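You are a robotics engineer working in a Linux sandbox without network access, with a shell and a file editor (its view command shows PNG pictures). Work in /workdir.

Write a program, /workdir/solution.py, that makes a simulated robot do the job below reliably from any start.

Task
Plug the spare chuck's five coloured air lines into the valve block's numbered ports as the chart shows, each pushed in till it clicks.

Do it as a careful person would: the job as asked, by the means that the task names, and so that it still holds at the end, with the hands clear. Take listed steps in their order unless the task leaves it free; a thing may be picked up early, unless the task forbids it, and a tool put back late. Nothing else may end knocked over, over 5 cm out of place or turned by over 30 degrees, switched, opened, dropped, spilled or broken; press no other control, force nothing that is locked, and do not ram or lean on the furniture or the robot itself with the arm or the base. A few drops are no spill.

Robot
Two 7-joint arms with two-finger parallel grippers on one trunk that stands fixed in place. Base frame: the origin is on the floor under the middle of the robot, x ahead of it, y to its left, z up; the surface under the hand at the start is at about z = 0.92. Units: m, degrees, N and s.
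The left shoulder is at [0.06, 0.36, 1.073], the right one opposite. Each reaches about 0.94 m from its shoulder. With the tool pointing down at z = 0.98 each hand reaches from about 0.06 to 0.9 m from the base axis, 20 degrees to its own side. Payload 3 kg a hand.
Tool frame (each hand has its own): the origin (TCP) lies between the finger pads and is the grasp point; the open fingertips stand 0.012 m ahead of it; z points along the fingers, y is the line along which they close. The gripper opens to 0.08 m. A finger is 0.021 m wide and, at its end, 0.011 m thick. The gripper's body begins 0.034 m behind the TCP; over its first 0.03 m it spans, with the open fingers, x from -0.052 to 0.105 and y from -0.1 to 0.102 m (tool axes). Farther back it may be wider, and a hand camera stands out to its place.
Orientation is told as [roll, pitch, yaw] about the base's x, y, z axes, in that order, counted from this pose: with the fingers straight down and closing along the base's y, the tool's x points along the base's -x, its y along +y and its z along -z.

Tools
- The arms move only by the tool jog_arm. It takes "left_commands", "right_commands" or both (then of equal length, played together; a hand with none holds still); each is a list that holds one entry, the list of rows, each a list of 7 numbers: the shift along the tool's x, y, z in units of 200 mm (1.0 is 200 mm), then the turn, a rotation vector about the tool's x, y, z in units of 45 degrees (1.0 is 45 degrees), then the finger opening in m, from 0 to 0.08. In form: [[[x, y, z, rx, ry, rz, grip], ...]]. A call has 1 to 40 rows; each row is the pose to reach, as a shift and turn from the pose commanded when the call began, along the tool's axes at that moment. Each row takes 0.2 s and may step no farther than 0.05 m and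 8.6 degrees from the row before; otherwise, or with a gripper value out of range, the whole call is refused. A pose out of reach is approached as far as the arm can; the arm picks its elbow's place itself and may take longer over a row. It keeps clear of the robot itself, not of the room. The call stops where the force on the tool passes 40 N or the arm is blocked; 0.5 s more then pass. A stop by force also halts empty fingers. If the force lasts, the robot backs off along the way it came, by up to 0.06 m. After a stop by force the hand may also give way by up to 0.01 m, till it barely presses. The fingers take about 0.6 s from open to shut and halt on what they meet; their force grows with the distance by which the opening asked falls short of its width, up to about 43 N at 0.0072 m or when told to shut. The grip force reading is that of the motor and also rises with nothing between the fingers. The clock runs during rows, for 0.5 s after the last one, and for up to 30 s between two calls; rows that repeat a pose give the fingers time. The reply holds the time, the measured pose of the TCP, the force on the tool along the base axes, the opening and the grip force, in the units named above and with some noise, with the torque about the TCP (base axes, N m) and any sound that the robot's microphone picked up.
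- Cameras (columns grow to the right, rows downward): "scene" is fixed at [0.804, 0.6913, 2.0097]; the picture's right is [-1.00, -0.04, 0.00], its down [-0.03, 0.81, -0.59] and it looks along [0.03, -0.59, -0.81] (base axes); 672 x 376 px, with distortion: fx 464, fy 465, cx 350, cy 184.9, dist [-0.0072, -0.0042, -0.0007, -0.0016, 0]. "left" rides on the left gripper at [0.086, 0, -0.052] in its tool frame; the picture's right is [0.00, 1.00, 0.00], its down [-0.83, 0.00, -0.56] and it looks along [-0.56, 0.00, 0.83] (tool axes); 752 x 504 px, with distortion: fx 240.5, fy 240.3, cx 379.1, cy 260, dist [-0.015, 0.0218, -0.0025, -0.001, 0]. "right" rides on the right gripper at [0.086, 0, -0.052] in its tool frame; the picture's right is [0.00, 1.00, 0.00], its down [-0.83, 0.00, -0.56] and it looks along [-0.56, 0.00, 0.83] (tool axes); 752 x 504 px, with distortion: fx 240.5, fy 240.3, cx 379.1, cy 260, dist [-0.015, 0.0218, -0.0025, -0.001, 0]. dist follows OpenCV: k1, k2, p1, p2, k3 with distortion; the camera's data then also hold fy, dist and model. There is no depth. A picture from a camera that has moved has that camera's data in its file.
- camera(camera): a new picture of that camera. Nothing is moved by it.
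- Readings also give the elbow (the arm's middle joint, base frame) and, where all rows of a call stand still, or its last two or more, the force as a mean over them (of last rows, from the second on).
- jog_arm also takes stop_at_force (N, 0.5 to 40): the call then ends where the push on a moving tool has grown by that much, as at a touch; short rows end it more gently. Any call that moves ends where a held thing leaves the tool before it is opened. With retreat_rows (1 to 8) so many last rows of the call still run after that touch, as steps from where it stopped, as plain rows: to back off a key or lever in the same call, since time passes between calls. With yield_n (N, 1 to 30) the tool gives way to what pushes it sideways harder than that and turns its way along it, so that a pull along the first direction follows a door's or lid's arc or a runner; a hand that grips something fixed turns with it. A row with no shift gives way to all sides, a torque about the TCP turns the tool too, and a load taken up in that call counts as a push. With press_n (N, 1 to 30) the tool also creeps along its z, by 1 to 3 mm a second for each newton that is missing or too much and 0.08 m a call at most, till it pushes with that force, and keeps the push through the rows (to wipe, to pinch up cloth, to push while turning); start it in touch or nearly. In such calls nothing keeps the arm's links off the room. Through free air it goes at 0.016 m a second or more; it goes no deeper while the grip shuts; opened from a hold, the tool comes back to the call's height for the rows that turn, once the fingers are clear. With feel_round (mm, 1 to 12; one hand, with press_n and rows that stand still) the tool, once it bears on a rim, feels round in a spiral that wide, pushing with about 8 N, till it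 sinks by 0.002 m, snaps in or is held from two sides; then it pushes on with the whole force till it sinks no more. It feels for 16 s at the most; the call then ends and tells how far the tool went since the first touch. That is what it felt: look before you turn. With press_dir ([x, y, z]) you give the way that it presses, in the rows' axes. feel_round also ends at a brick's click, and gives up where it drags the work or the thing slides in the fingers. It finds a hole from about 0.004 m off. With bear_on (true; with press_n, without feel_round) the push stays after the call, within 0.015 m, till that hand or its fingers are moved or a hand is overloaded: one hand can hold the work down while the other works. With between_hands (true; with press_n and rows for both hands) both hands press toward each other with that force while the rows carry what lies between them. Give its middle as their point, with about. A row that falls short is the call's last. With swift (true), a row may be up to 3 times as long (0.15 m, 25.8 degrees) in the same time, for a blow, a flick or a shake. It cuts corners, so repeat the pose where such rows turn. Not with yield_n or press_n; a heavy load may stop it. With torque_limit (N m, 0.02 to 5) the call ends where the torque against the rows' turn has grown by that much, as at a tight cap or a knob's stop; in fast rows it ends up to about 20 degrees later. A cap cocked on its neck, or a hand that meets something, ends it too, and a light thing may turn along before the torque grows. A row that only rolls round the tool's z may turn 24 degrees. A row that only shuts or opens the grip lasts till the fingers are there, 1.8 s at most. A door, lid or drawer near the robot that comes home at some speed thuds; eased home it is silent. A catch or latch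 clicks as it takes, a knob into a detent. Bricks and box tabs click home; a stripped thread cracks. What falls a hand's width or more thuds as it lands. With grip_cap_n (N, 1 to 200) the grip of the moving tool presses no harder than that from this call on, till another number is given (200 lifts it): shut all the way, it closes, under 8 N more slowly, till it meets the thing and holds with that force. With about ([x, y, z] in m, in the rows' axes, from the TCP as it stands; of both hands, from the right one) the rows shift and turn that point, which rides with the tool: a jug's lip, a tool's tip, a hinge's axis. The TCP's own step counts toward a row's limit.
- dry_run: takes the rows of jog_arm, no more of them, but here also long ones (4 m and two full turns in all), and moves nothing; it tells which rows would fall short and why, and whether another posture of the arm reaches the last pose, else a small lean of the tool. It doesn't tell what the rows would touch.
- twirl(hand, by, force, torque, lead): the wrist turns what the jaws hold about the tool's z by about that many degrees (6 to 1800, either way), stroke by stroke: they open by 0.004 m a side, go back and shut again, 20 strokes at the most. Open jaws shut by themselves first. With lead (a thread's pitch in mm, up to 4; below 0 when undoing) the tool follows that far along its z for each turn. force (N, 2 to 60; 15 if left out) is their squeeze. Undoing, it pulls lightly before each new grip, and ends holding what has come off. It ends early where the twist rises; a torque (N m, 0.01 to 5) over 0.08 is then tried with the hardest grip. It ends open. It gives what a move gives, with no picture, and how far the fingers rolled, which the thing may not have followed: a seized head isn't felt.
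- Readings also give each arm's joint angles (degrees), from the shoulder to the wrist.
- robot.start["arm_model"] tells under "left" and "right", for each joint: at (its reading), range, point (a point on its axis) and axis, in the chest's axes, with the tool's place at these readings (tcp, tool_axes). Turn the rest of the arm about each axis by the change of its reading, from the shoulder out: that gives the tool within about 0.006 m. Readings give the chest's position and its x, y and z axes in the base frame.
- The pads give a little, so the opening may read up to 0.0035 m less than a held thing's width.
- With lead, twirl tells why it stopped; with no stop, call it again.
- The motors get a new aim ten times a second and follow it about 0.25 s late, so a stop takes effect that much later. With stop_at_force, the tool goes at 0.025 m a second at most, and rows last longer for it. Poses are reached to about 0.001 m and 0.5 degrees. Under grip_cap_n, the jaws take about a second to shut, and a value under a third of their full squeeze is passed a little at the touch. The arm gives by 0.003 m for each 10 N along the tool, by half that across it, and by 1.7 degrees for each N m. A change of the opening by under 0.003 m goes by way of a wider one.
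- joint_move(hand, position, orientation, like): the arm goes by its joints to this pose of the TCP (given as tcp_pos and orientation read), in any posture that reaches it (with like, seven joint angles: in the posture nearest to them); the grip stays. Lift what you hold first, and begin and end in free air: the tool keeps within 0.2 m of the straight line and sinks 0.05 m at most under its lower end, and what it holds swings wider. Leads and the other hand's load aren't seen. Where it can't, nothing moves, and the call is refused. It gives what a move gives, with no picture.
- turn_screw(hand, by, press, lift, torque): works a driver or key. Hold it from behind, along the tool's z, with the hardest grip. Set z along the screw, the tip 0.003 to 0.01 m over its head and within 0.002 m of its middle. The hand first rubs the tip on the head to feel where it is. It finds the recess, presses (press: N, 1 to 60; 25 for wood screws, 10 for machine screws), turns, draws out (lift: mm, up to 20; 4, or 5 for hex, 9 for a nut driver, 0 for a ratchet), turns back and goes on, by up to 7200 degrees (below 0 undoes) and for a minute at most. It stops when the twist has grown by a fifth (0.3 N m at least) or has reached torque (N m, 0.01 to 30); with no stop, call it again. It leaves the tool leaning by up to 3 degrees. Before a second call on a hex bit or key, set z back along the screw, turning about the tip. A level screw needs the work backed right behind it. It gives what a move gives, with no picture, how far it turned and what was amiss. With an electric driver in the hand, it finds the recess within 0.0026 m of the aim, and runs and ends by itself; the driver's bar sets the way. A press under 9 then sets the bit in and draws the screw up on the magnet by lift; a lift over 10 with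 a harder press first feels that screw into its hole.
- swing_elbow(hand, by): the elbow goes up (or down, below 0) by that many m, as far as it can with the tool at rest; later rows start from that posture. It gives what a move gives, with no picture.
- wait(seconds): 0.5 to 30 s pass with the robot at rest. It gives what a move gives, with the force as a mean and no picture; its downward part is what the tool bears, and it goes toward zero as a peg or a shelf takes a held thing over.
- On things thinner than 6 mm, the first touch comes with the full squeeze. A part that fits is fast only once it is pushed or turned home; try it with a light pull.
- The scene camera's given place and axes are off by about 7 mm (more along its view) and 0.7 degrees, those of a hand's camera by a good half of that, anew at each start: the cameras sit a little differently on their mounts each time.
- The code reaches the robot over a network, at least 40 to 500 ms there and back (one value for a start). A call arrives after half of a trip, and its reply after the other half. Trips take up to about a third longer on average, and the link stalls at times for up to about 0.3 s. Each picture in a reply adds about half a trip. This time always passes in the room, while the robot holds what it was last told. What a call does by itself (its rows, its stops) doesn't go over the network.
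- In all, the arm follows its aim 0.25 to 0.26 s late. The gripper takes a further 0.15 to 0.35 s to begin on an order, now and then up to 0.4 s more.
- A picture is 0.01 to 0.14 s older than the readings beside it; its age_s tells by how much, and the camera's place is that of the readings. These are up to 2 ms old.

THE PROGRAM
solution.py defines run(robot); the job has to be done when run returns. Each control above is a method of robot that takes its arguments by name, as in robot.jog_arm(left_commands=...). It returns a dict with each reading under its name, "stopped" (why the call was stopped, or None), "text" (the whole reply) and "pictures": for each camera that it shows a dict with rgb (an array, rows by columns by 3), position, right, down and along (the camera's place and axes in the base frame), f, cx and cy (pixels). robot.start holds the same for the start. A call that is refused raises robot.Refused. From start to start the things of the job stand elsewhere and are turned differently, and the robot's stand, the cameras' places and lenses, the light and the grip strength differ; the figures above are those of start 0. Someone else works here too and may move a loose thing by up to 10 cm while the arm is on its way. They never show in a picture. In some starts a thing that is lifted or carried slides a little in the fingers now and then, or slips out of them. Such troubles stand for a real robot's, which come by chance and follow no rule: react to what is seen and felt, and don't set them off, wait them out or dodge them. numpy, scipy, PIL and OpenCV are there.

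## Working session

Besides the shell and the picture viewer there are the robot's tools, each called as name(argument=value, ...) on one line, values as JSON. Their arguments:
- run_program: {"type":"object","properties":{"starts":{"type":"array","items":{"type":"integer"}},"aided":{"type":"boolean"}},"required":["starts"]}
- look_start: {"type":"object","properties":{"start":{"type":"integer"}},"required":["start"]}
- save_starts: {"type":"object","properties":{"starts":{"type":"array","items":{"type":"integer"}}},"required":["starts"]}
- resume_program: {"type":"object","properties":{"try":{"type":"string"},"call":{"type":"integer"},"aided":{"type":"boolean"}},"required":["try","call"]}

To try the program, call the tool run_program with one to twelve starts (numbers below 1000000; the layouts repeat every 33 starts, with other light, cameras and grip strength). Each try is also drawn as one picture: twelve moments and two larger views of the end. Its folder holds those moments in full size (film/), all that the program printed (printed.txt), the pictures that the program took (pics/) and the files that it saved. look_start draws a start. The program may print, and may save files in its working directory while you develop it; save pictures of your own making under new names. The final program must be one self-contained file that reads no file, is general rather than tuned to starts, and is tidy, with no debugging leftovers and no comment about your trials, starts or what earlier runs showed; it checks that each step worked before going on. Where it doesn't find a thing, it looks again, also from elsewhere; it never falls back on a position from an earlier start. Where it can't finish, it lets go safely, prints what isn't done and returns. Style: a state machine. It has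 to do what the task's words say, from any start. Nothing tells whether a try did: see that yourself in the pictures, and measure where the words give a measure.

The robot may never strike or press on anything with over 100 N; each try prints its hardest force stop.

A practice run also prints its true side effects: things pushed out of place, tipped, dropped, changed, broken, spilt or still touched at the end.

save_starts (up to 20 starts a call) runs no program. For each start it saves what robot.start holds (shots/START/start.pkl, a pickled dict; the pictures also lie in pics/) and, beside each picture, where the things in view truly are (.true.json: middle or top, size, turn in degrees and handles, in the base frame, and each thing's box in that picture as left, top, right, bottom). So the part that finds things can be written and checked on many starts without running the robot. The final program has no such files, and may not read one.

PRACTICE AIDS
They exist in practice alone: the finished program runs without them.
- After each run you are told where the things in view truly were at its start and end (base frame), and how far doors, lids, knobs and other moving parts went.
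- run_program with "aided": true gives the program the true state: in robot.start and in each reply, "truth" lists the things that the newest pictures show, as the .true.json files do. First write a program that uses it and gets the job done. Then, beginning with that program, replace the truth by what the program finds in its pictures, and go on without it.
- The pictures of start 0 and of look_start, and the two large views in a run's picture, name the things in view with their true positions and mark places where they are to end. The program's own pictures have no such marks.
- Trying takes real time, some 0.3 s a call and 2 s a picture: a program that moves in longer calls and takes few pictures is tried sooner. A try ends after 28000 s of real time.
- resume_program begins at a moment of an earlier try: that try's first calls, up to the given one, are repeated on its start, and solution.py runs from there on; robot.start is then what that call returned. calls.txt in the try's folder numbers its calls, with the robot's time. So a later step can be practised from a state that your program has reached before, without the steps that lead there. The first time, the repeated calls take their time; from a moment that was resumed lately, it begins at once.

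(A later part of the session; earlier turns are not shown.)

View /workdir/v/scene_0.png

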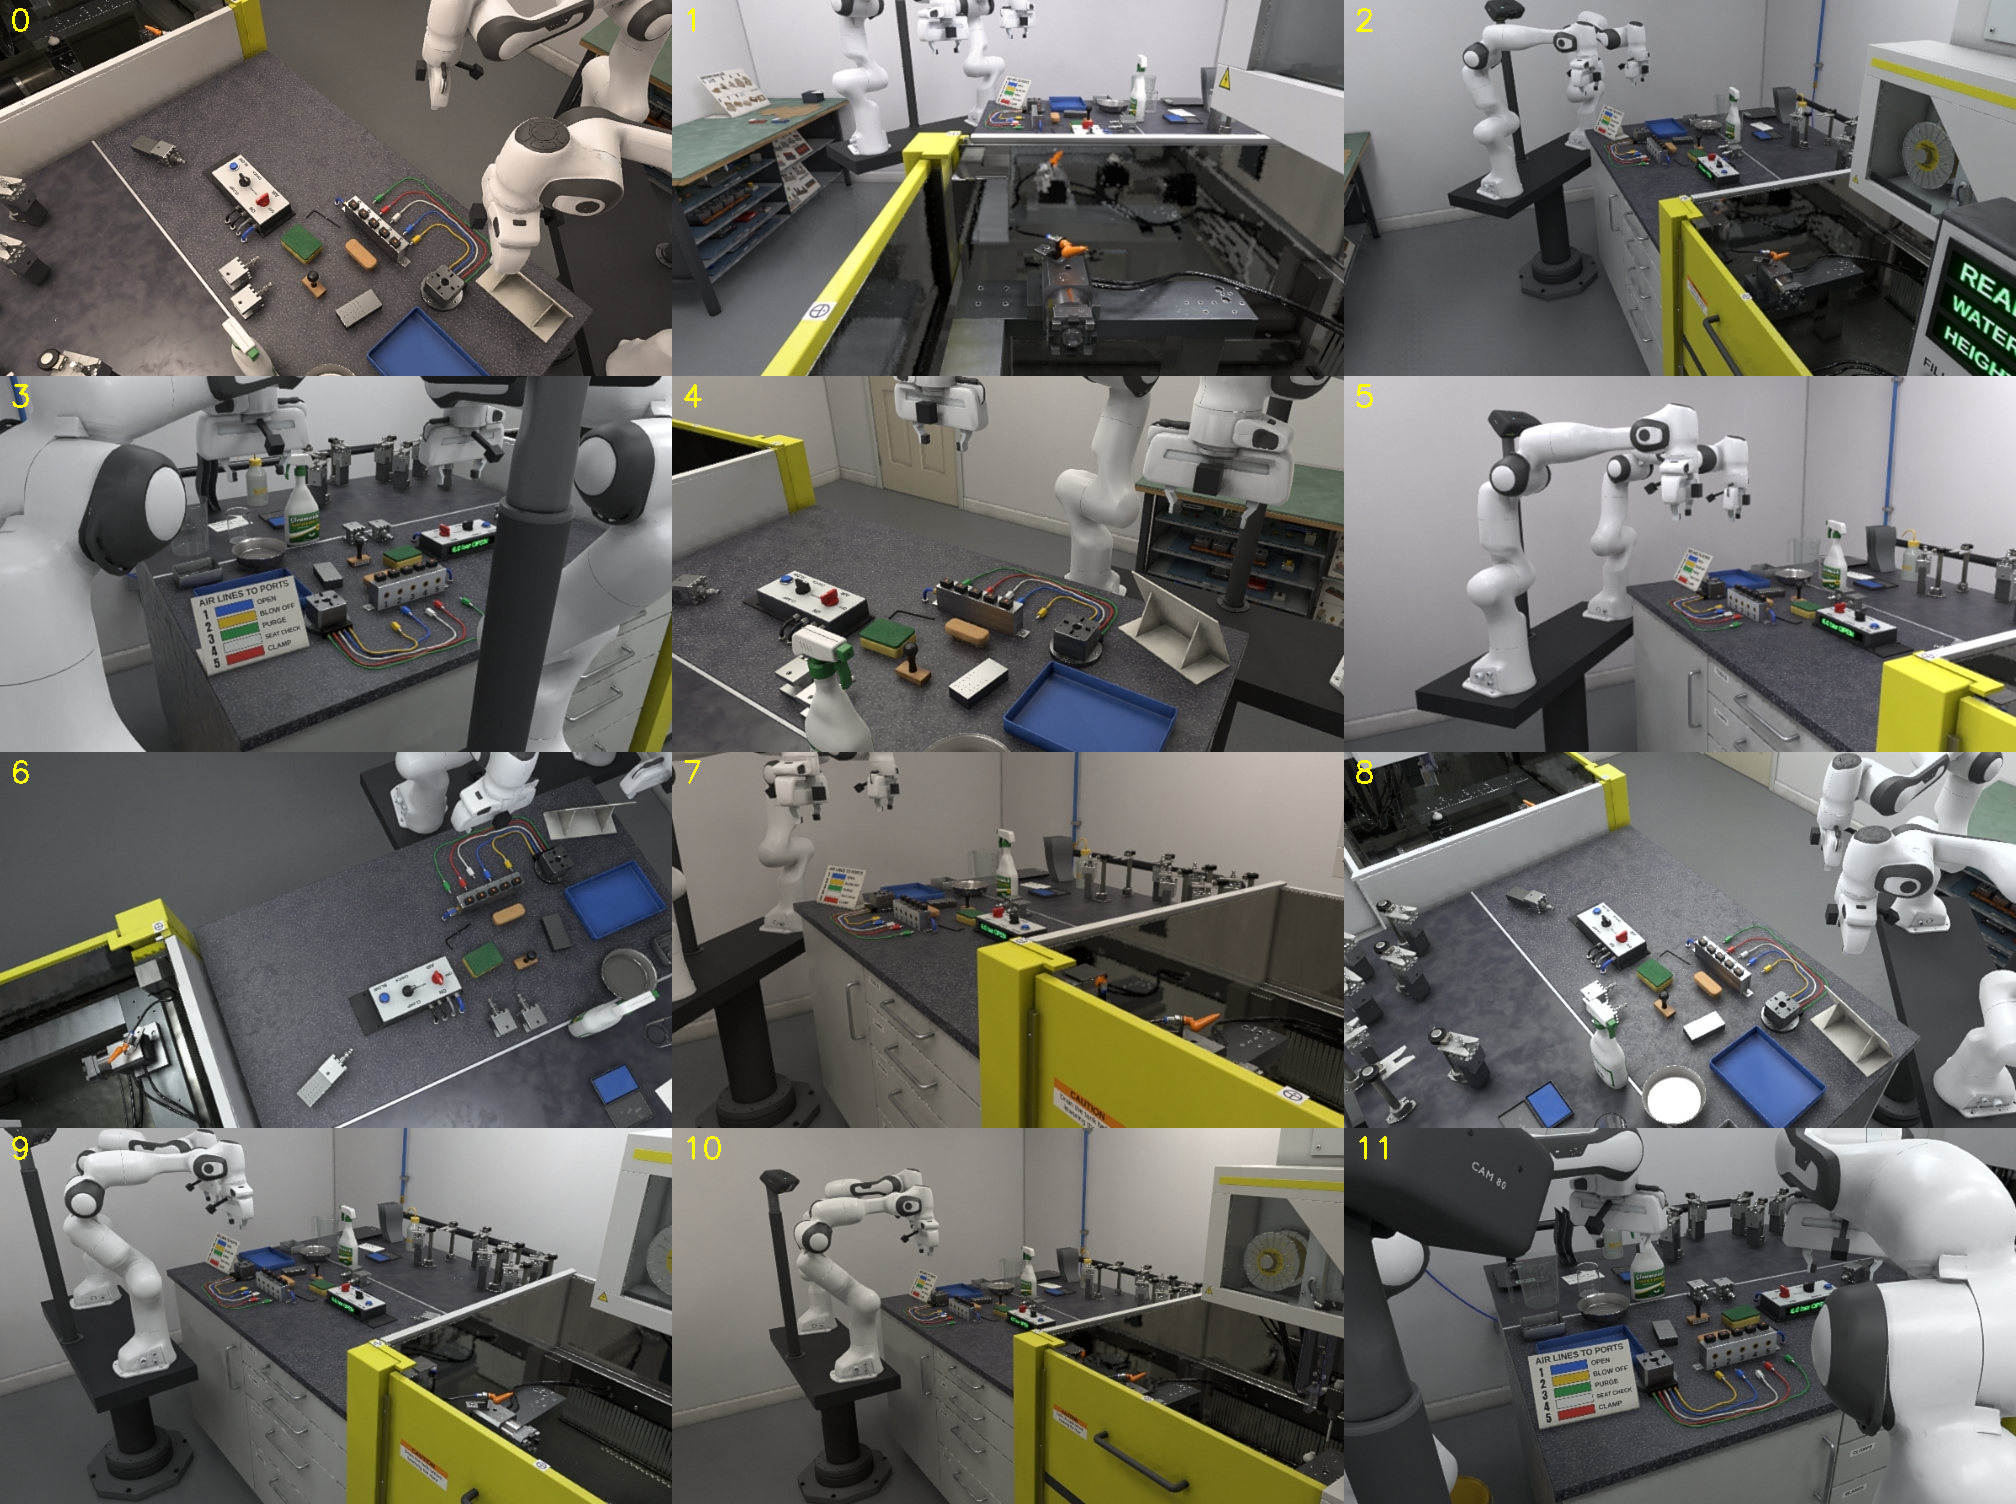

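View /workdir/v/s0_right.png

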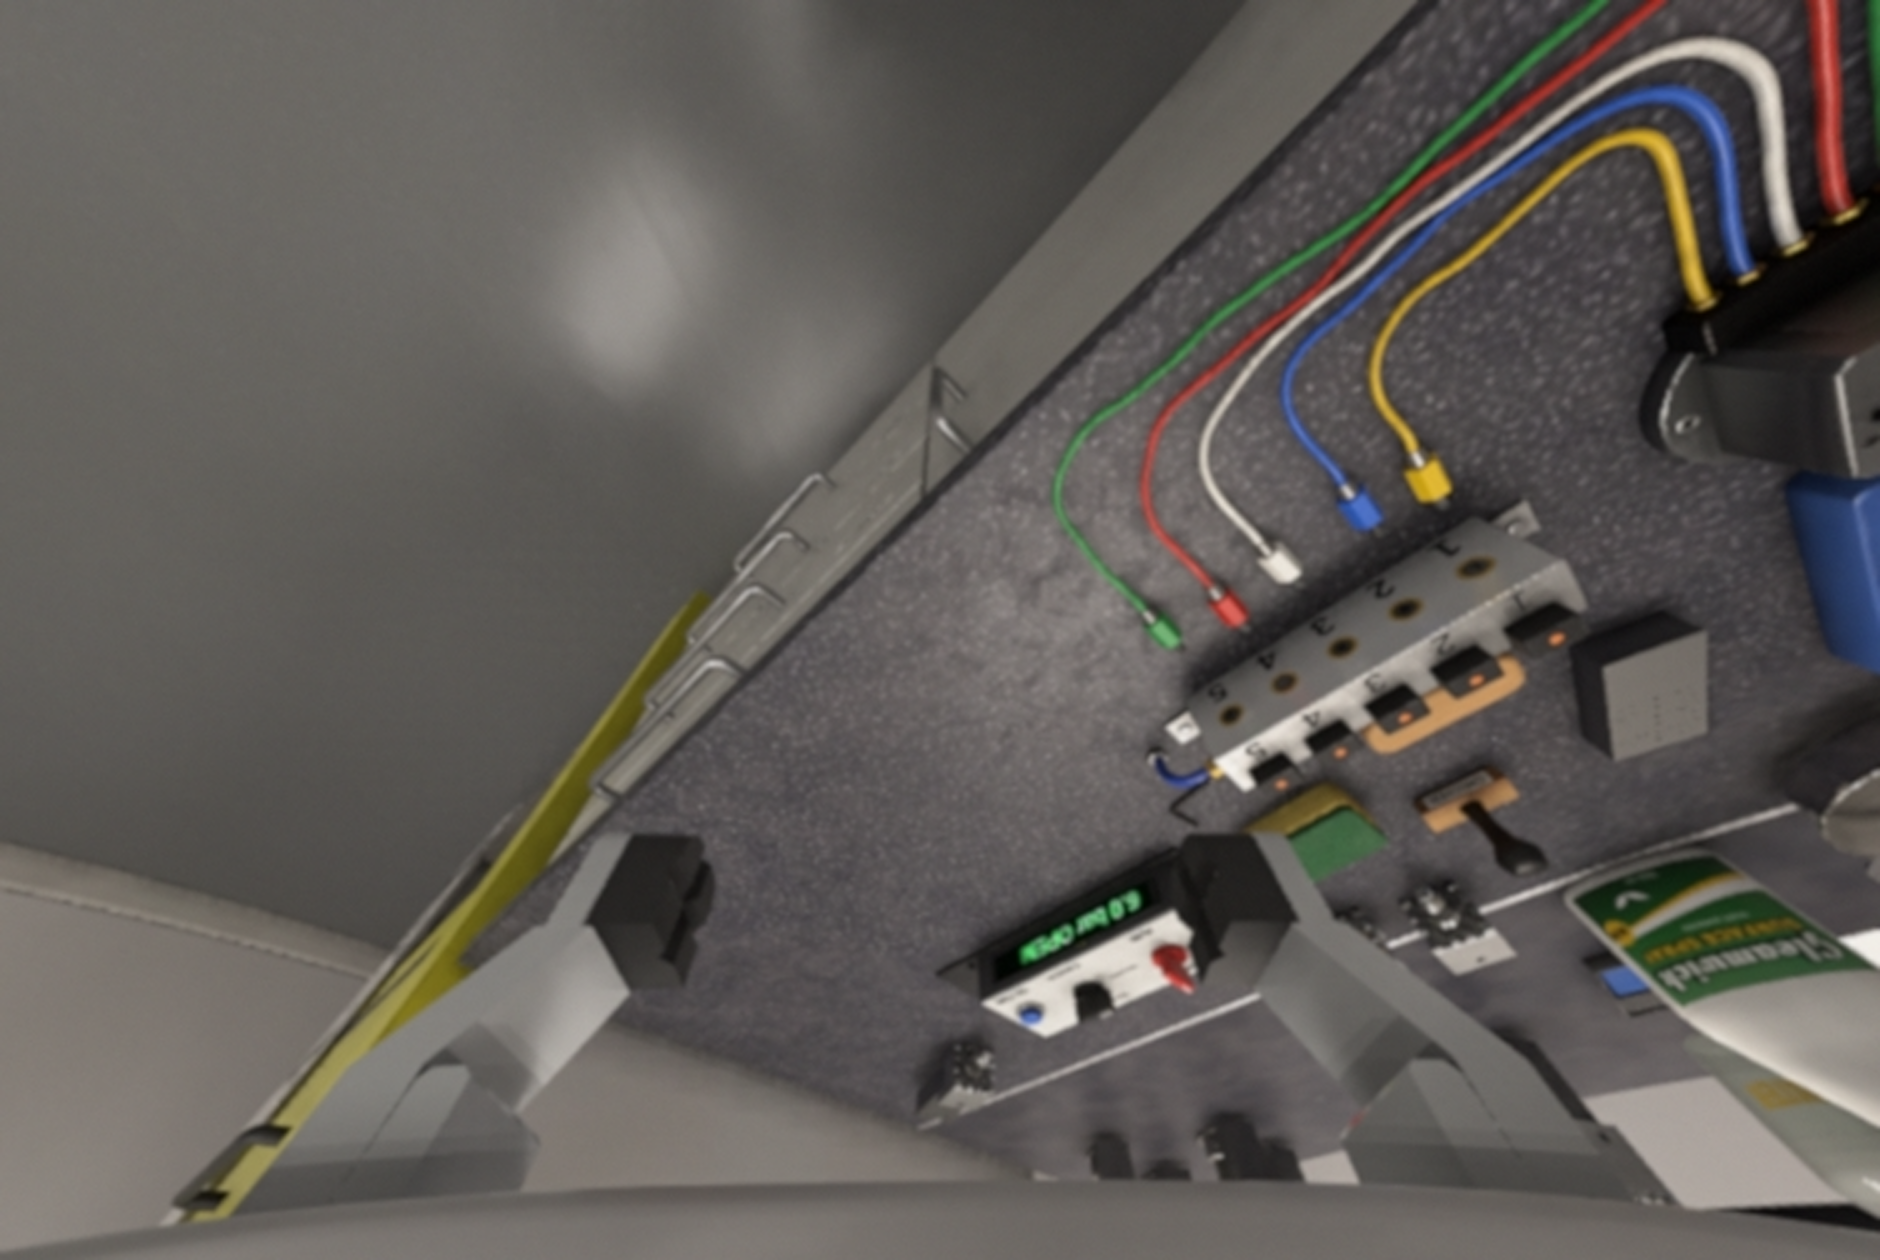

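View /workdir/v/s0_left.png

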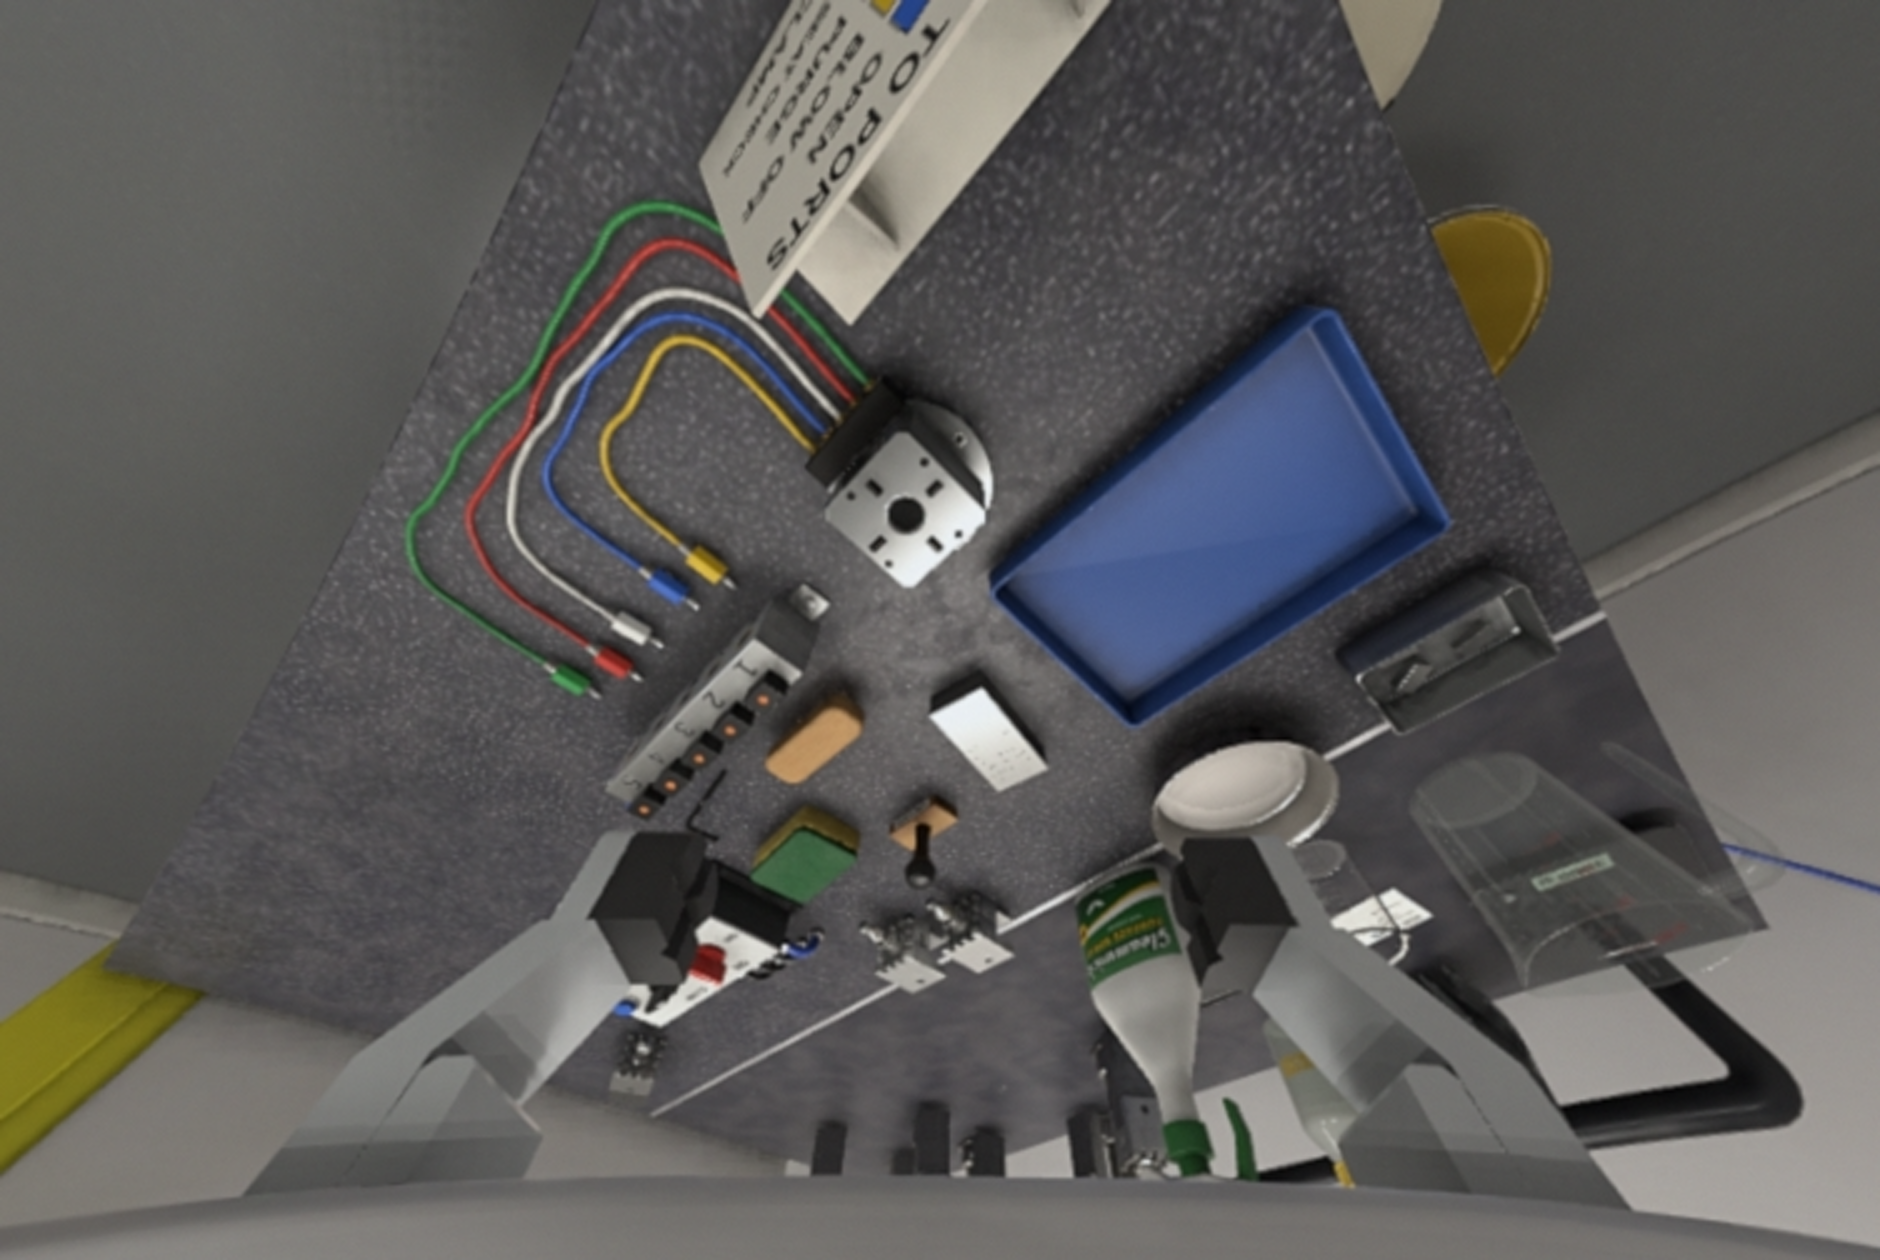

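```bash
cd /workdir; python3 -c "
import pickle,numpy as np,cv2
from PIL import Image
for cam in ['left','right']:
  for g in range(3):
    ims=[]
    for s in range(g*12,min(33,g*12+12)):
        d=pickle.load(open(f'shots/{s}/start.pkl','rb'))
        im=cv2.resize(d['pictures'][cam]['rgb'][::-1,::-1].copy(),(564,378))
        cv2.putText(im,str(s),(10,30),0,1,(255,255,0),2)
        ims.append(im)
    while len(ims)<12: ims.append(ims[0]*0)
    Image.fromarray(np.vstack([np.hstack(ims[i*3:i*3+3]) for i in range(4)])).save(f'v/{cam}_{g}.png')
for s in range(33):
    d=pickle.load(open(f'shots/{s}/start.pkl','rb'))
    print(s,[(c,d['pictures'][c]['rgb'].shape,d['pictures'][c]['f'],d['pictures'][c].get('model'),list(map(float,d['pictures'][c].get('dist',[])))) for c in ['left','right']], d['chest position'],d['left_orientation'],d['right_orientation'])
"

```

```text
0 [('left', (504, 752, 3), 240.5, 'radial', [-0.015, 0.0218, -0.0025, -0.001, 0.0]), ('right', (504, 752, 3), 240.5, 'radial', [-0.015, 0.0218, -0.0025, -0.001, 0.0])] [-0.0, -0.0002, 1.073] [0.0, 0.0, 0.0] [0.0, 0.0, 0.0]
1 [('left', (504, 752, 3), 240.5, 'radial', [-0.015, 0.0218, -0.0025, -0.001, 0.0]), ('right', (504, 752, 3), 240.5, 'radial', [-0.015, 0.0218, -0.0025, -0.001, 0.0])] [0.0002, 0.0001, 1.0732] [0.0, 0.0, 0.0] [0.0, 0.0, 0.0]
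2 [('left', (504, 752, 3), 240.5, 'radial', [-0.015, 0.0218, -0.0025, -0.001, 0.0]), ('right', (504, 752, 3), 240.5, 'radial', [-0.015, 0.0218, -0.0025, -0.001, 0.0])] [-0.0, -0.0, 1.073] [0.0, 0.0, 0.0] [0.0, 0.0, 0.0]
3 [('left', (504, 752, 3), 240.5, 'radial', [-0.015, 0.0218, -0.0025, -0.001, 0.0]), ('right', (504, 752, 3), 240.5, 'radial', [-0.015, 0.0218, -0.0025, -0.001, 0.0])] [-0.0, 0.0, 1.0731] [0.0, 0.0, 0.0] [0.0, 0.0, 0.0]
4 [('left', (504, 752, 3), 240.5, 'radial', [-0.015, 0.0218, -0.0025, -0.001, 0.0]), ('right', (504, 752, 3), 240.5, 'radial', [-0.015, 0.0218, -0.0025, -0.001, 0.0])] [-0.0001, 0.0002, 1.0731] [0.0, 0.0, 0.0] [0.0, 0.0, 0.0]
5 [('left', (504, 752, 3), 240.5, 'radial', [-0.015, 0.0218, -0.0025, -0.001, 0.0]), ('right', (504, 752, 3), 240.5, 'radial', [-0.015, 0.0218, -0.0025, -0.001, 0.0])] [-0.0, 0.0001, 1.073] [0.0, 0.0, 0.0] [0.0, 0.0, 0.0]
6 [('left', (504, 752, 3), 240.5, 'radial', [-0.015, 0.0218, -0.0025, -0.001, 0.0]), ('right', (504, 752, 3), 240.5, 'radial', [-0.015, 0.0218, -0.0025, -0.001, 0.0])] [0.0001, -0.0001, 1.073] [0.0, 0.0, 0.0] [0.0, 0.0, 0.0]
7 [('left', (504, 752, 3), 240.5, 'radial', [-0.015, 0.0218, -0.0025, -0.001, 0.0]), ('right', (504, 752, 3), 240.5, 'radial', [-0.015, 0.0218, -0.0025, -0.001, 0.0])] [0.0001, 0.0, 1.073] [0.0, 0.0, 0.0] [0.0, 0.0, 0.0]
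8 [('left', (504, 752, 3), 240.5, 'radial', [-0.015, 0.0218, -0.0025, -0.001, 0.0]), ('right', (504, 752, 3), 240.5, 'radial', [-0.015, 0.0218, -0.0025, -0.001, 0.0])] [-0.0001, 0.0, 1.0729] [0.0, 0.0, 0.0] [0.0, 0.0, 0.0]
9 [('left', (504, 752, 3), 240.5, 'radial', [-0.015, 0.0218, -0.0025, -0.001, 0.0]), ('right', (504, 752, 3), 240.5, 'radial', [-0.015, 0.0218, -0.0025, -0.001, 0.0])] [-0.0001, 0.0, 1.0732] [0.0, 0.0, 0.0] [0.0, 0.0, 0.0]
10 [('left', (504, 752, 3), 240.5, 'radial', [-0.015, 0.0218, -0.0025, -0.001, 0.0]), ('right', (504, 752, 3), 240.5, 'radial', [-0.015, 0.0218, -0.0025, -0.001, 0.0])] [0.0, -0.0001, 1.073] [0.0, 0.0, 0.0] [0.0, 0.0, 0.0]
11 [('left', (504, 752, 3), 240.5, 'radial', [-0.015, 0.0218, -0.0025, -0.001, 0.0]), ('right', (504, 752, 3), 240.5, 'radial', [-0.015, 0.0218, -0.0025, -0.001, 0.0])] [0.0001, -0.0, 1.0728] [0.0, 0.0, 0.0] [0.0, 0.0, 0.0]
12 [('left', (504, 752, 3), 240.5, 'radial', [-0.015, 0.0218, -0.0025, -0.001, 0.0]), ('right', (504, 752, 3), 240.5, 'radial', [-0.015, 0.0218, -0.0025, -0.001, 0.0])] [-0.0, -0.0001, 1.073] [0.0, 0.0, 0.0] [0.0, 0.0, 0.0]
13 [('left', (504, 752, 3), 240.5, 'radial', [-0.015, 0.0218, -0.0025, -0.001, 0.0]), ('right', (504, 752, 3), 240.5, 'radial', [-0.015, 0.0218, -0.0025, -0.001, 0.0])] [0.0001, 0.0001, 1.073] [0.0, 0.0, 0.0] [0.0, 0.0, 0.0]
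14 [('left', (504, 752, 3), 240.5, 'radial', [-0.015, 0.0218, -0.0025, -0.001, 0.0]), ('right', (504, 752, 3), 240.5, 'radial', [-0.015, 0.0218, -0.0025, -0.001, 0.0])] [-0.0, -0.0002, 1.073] [0.0, 0.0, 0.0] [0.0, 0.0, 0.0]
15 [('left', (504, 752, 3), 240.5, 'radial', [-0.015, 0.0218, -0.0025, -0.001, 0.0]), ('right', (504, 752, 3), 240.5, 'radial', [-0.015, 0.0218, -0.0025, -0.001, 0.0])] [0.0001, 0.0002, 1.0731] [0.0, 0.0, 0.0] [0.0, 0.0, 0.0]
16 [('left', (504, 752, 3), 240.5, 'radial', [-0.015, 0.0218, -0.0025, -0.001, 0.0]), ('right', (504, 752, 3), 240.5, 'radial', [-0.015, 0.0218, -0.0025, -0.001, 0.0])] [0.0, -0.0, 1.073] [0.0, 0.0, 0.0] [0.0, 0.0, 0.0]
17 [('left', (504, 752, 3), 240.5, 'radial', [-0.015, 0.0218, -0.0025, -0.001, 0.0]), ('right', (504, 752, 3), 240.5, 'radial', [-0.015, 0.0218, -0.0025, -0.001, 0.0])] [-0.0001, -0.0, 1.0729] [0.0, 0.0, 0.0] [0.0, 0.0, 0.0]
18 [('left', (504, 752, 3), 240.5, 'radial', [-0.015, 0.0218, -0.0025, -0.001, 0.0]), ('right', (504, 752, 3), 240.5, 'radial', [-0.015, 0.0218, -0.0025, -0.001, 0.0])] [0.0001, -0.0001, 1.0731] [0.0, 0.0, 0.0] [0.0, 0.0, 0.1]
19 [('left', (504, 752, 3), 240.5, 'radial', [-0.015, 0.0218, -0.0025, -0.001, 0.0]), ('right', (504, 752, 3), 240.5, 'radial', [-0.015, 0.0218, -0.0025, -0.001, 0.0])] [-0.0001, -0.0002, 1.073] [0.0, 0.0, 0.0] [0.0, 0.0, 0.0]
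20 [('left', (504, 752, 3), 240.5, 'radial', [-0.015, 0.0218, -0.0025, -0.001, 0.0]), ('right', (504, 752, 3), 240.5, 'radial', [-0.015, 0.0218, -0.0025, -0.001, 0.0])] [-0.0001, 0.0, 1.073] [0.0, 0.0, 0.0] [0.0, 0.0, 0.0]
21 [('left', (504, 752, 3), 240.5, 'radial', [-0.015, 0.0218, -0.0025, -0.001, 0.0]), ('right', (504, 752, 3), 240.5, 'radial', [-0.015, 0.0218, -0.0025, -0.001, 0.0])] [0.0001, -0.0, 1.0731] [0.0, 0.0, 0.0] [0.0, 0.0, 0.0]
22 [('left', (504, 752, 3), 240.5, 'radial', [-0.015, 0.0218, -0.0025, -0.001, 0.0]), ('right', (504, 752, 3), 240.5, 'radial', [-0.015, 0.0218, -0.0025, -0.001, 0.0])] [-0.0001, 0.0001, 1.0729] [0.0, 0.0, 0.0] [0.0, 0.0, 0.0]
23 [('left', (504, 752, 3), 240.5, 'radial', [-0.015, 0.0218, -0.0025, -0.001, 0.0]), ('right', (504, 752, 3), 240.5, 'radial', [-0.015, 0.0218, -0.0025, -0.001, 0.0])] [0.0001, 0.0001, 1.073] [0.0, 0.0, 0.0] [0.0, 0.0, 0.0]
24 [('left', (504, 752, 3), 240.5, 'radial', [-0.015, 0.0218, -0.0025, -0.001, 0.0]), ('right', (504, 752, 3), 240.5, 'radial', [-0.015, 0.0218, -0.0025, -0.001, 0.0])] [-0.0001, 0.0001, 1.073] [0.0, 0.0, 0.0] [0.0, 0.0, 0.0]
25 [('left', (504, 752, 3), 240.5, 'radial', [-0.015, 0.0218, -0.0025, -0.001, 0.0]), ('right', (504, 752, 3), 240.5, 'radial', [-0.015, 0.0218, -0.0025, -0.001, 0.0])] [0.0, -0.0001, 1.073] [0.0, 0.0, 0.0] [0.0, 0.0, 0.0]
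26 [('left', (504, 752, 3), 240.5, 'radial', [-0.015, 0.0218, -0.0025, -0.001, 0.0]), ('right', (504, 752, 3), 240.5, 'radial', [-0.015, 0.0218, -0.0025, -0.001, 0.0])] [-0.0001, -0.0, 1.0729] [0.0, 0.0, 0.0] [0.0, 0.0, 0.0]
27 [('left', (504, 752, 3), 240.5, 'radial', [-0.015, 0.0218, -0.0025, -0.001, 0.0]), ('right', (504, 752, 3), 240.5, 'radial', [-0.015, 0.0218, -0.0025, -0.001, 0.0])] [0.0, -0.0002, 1.0729] [0.0, 0.0, 0.0] [0.0, 0.0, 0.0]
28 [('left', (504, 752, 3), 240.5, 'radial', [-0.015, 0.0218, -0.0025, -0.001, 0.0]), ('right', (504, 752, 3), 240.5, 'radial', [-0.015, 0.0218, -0.0025, -0.001, 0.0])] [-0.0, -0.0001, 1.0731] [0.0, 0.0, 0.0] [0.0, 0.0, 0.0]
29 [('left', (504, 752, 3), 240.5, 'radial', [-0.015, 0.0218, -0.0025, -0.001, 0.0]), ('right', (504, 752, 3), 240.5, 'radial', [-0.015, 0.0218, -0.0025, -0.001, 0.0])] [0.0, 0.0, 1.0731] [0.0, 0.0, 0.0] [0.0, 0.0, 0.0]
30 [('left', (504, 752, 3), 240.5, 'radial', [-0.015, 0.0218, -0.0025, -0.001, 0.0]), ('right', (504, 752, 3), 240.5, 'radial', [-0.015, 0.0218, -0.0025, -0.001, 0.0])] [-0.0001, -0.0, 1.0729] [0.0, 0.0, 0.0] [0.0, 0.0, 0.0]
31 [('left', (504, 752, 3), 240.5, 'radial', [-0.015, 0.0218, -0.0025, -0.001, 0.0]), ('right', (504, 752, 3), 240.5, 'radial', [-0.015, 0.0218, -0.0025, -0.001, 0.0])] [-0.0001, -0.0, 1.073] [0.0, 0.0, 0.0] [0.0, 0.0, 0.0]
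32 [('left', (504, 752, 3), 240.5, 'radial', [-0.015, 0.0218, -0.0025, -0.001, 0.0]), ('right', (504, 752, 3), 240.5, 'radial', [-0.015, 0.0218, -0.0025, -0.001, 0.0])] [-0.0, -0.0001, 1.0732] [0.0, 0.0, 0.0] [0.0, 0.0, 0.0]
```

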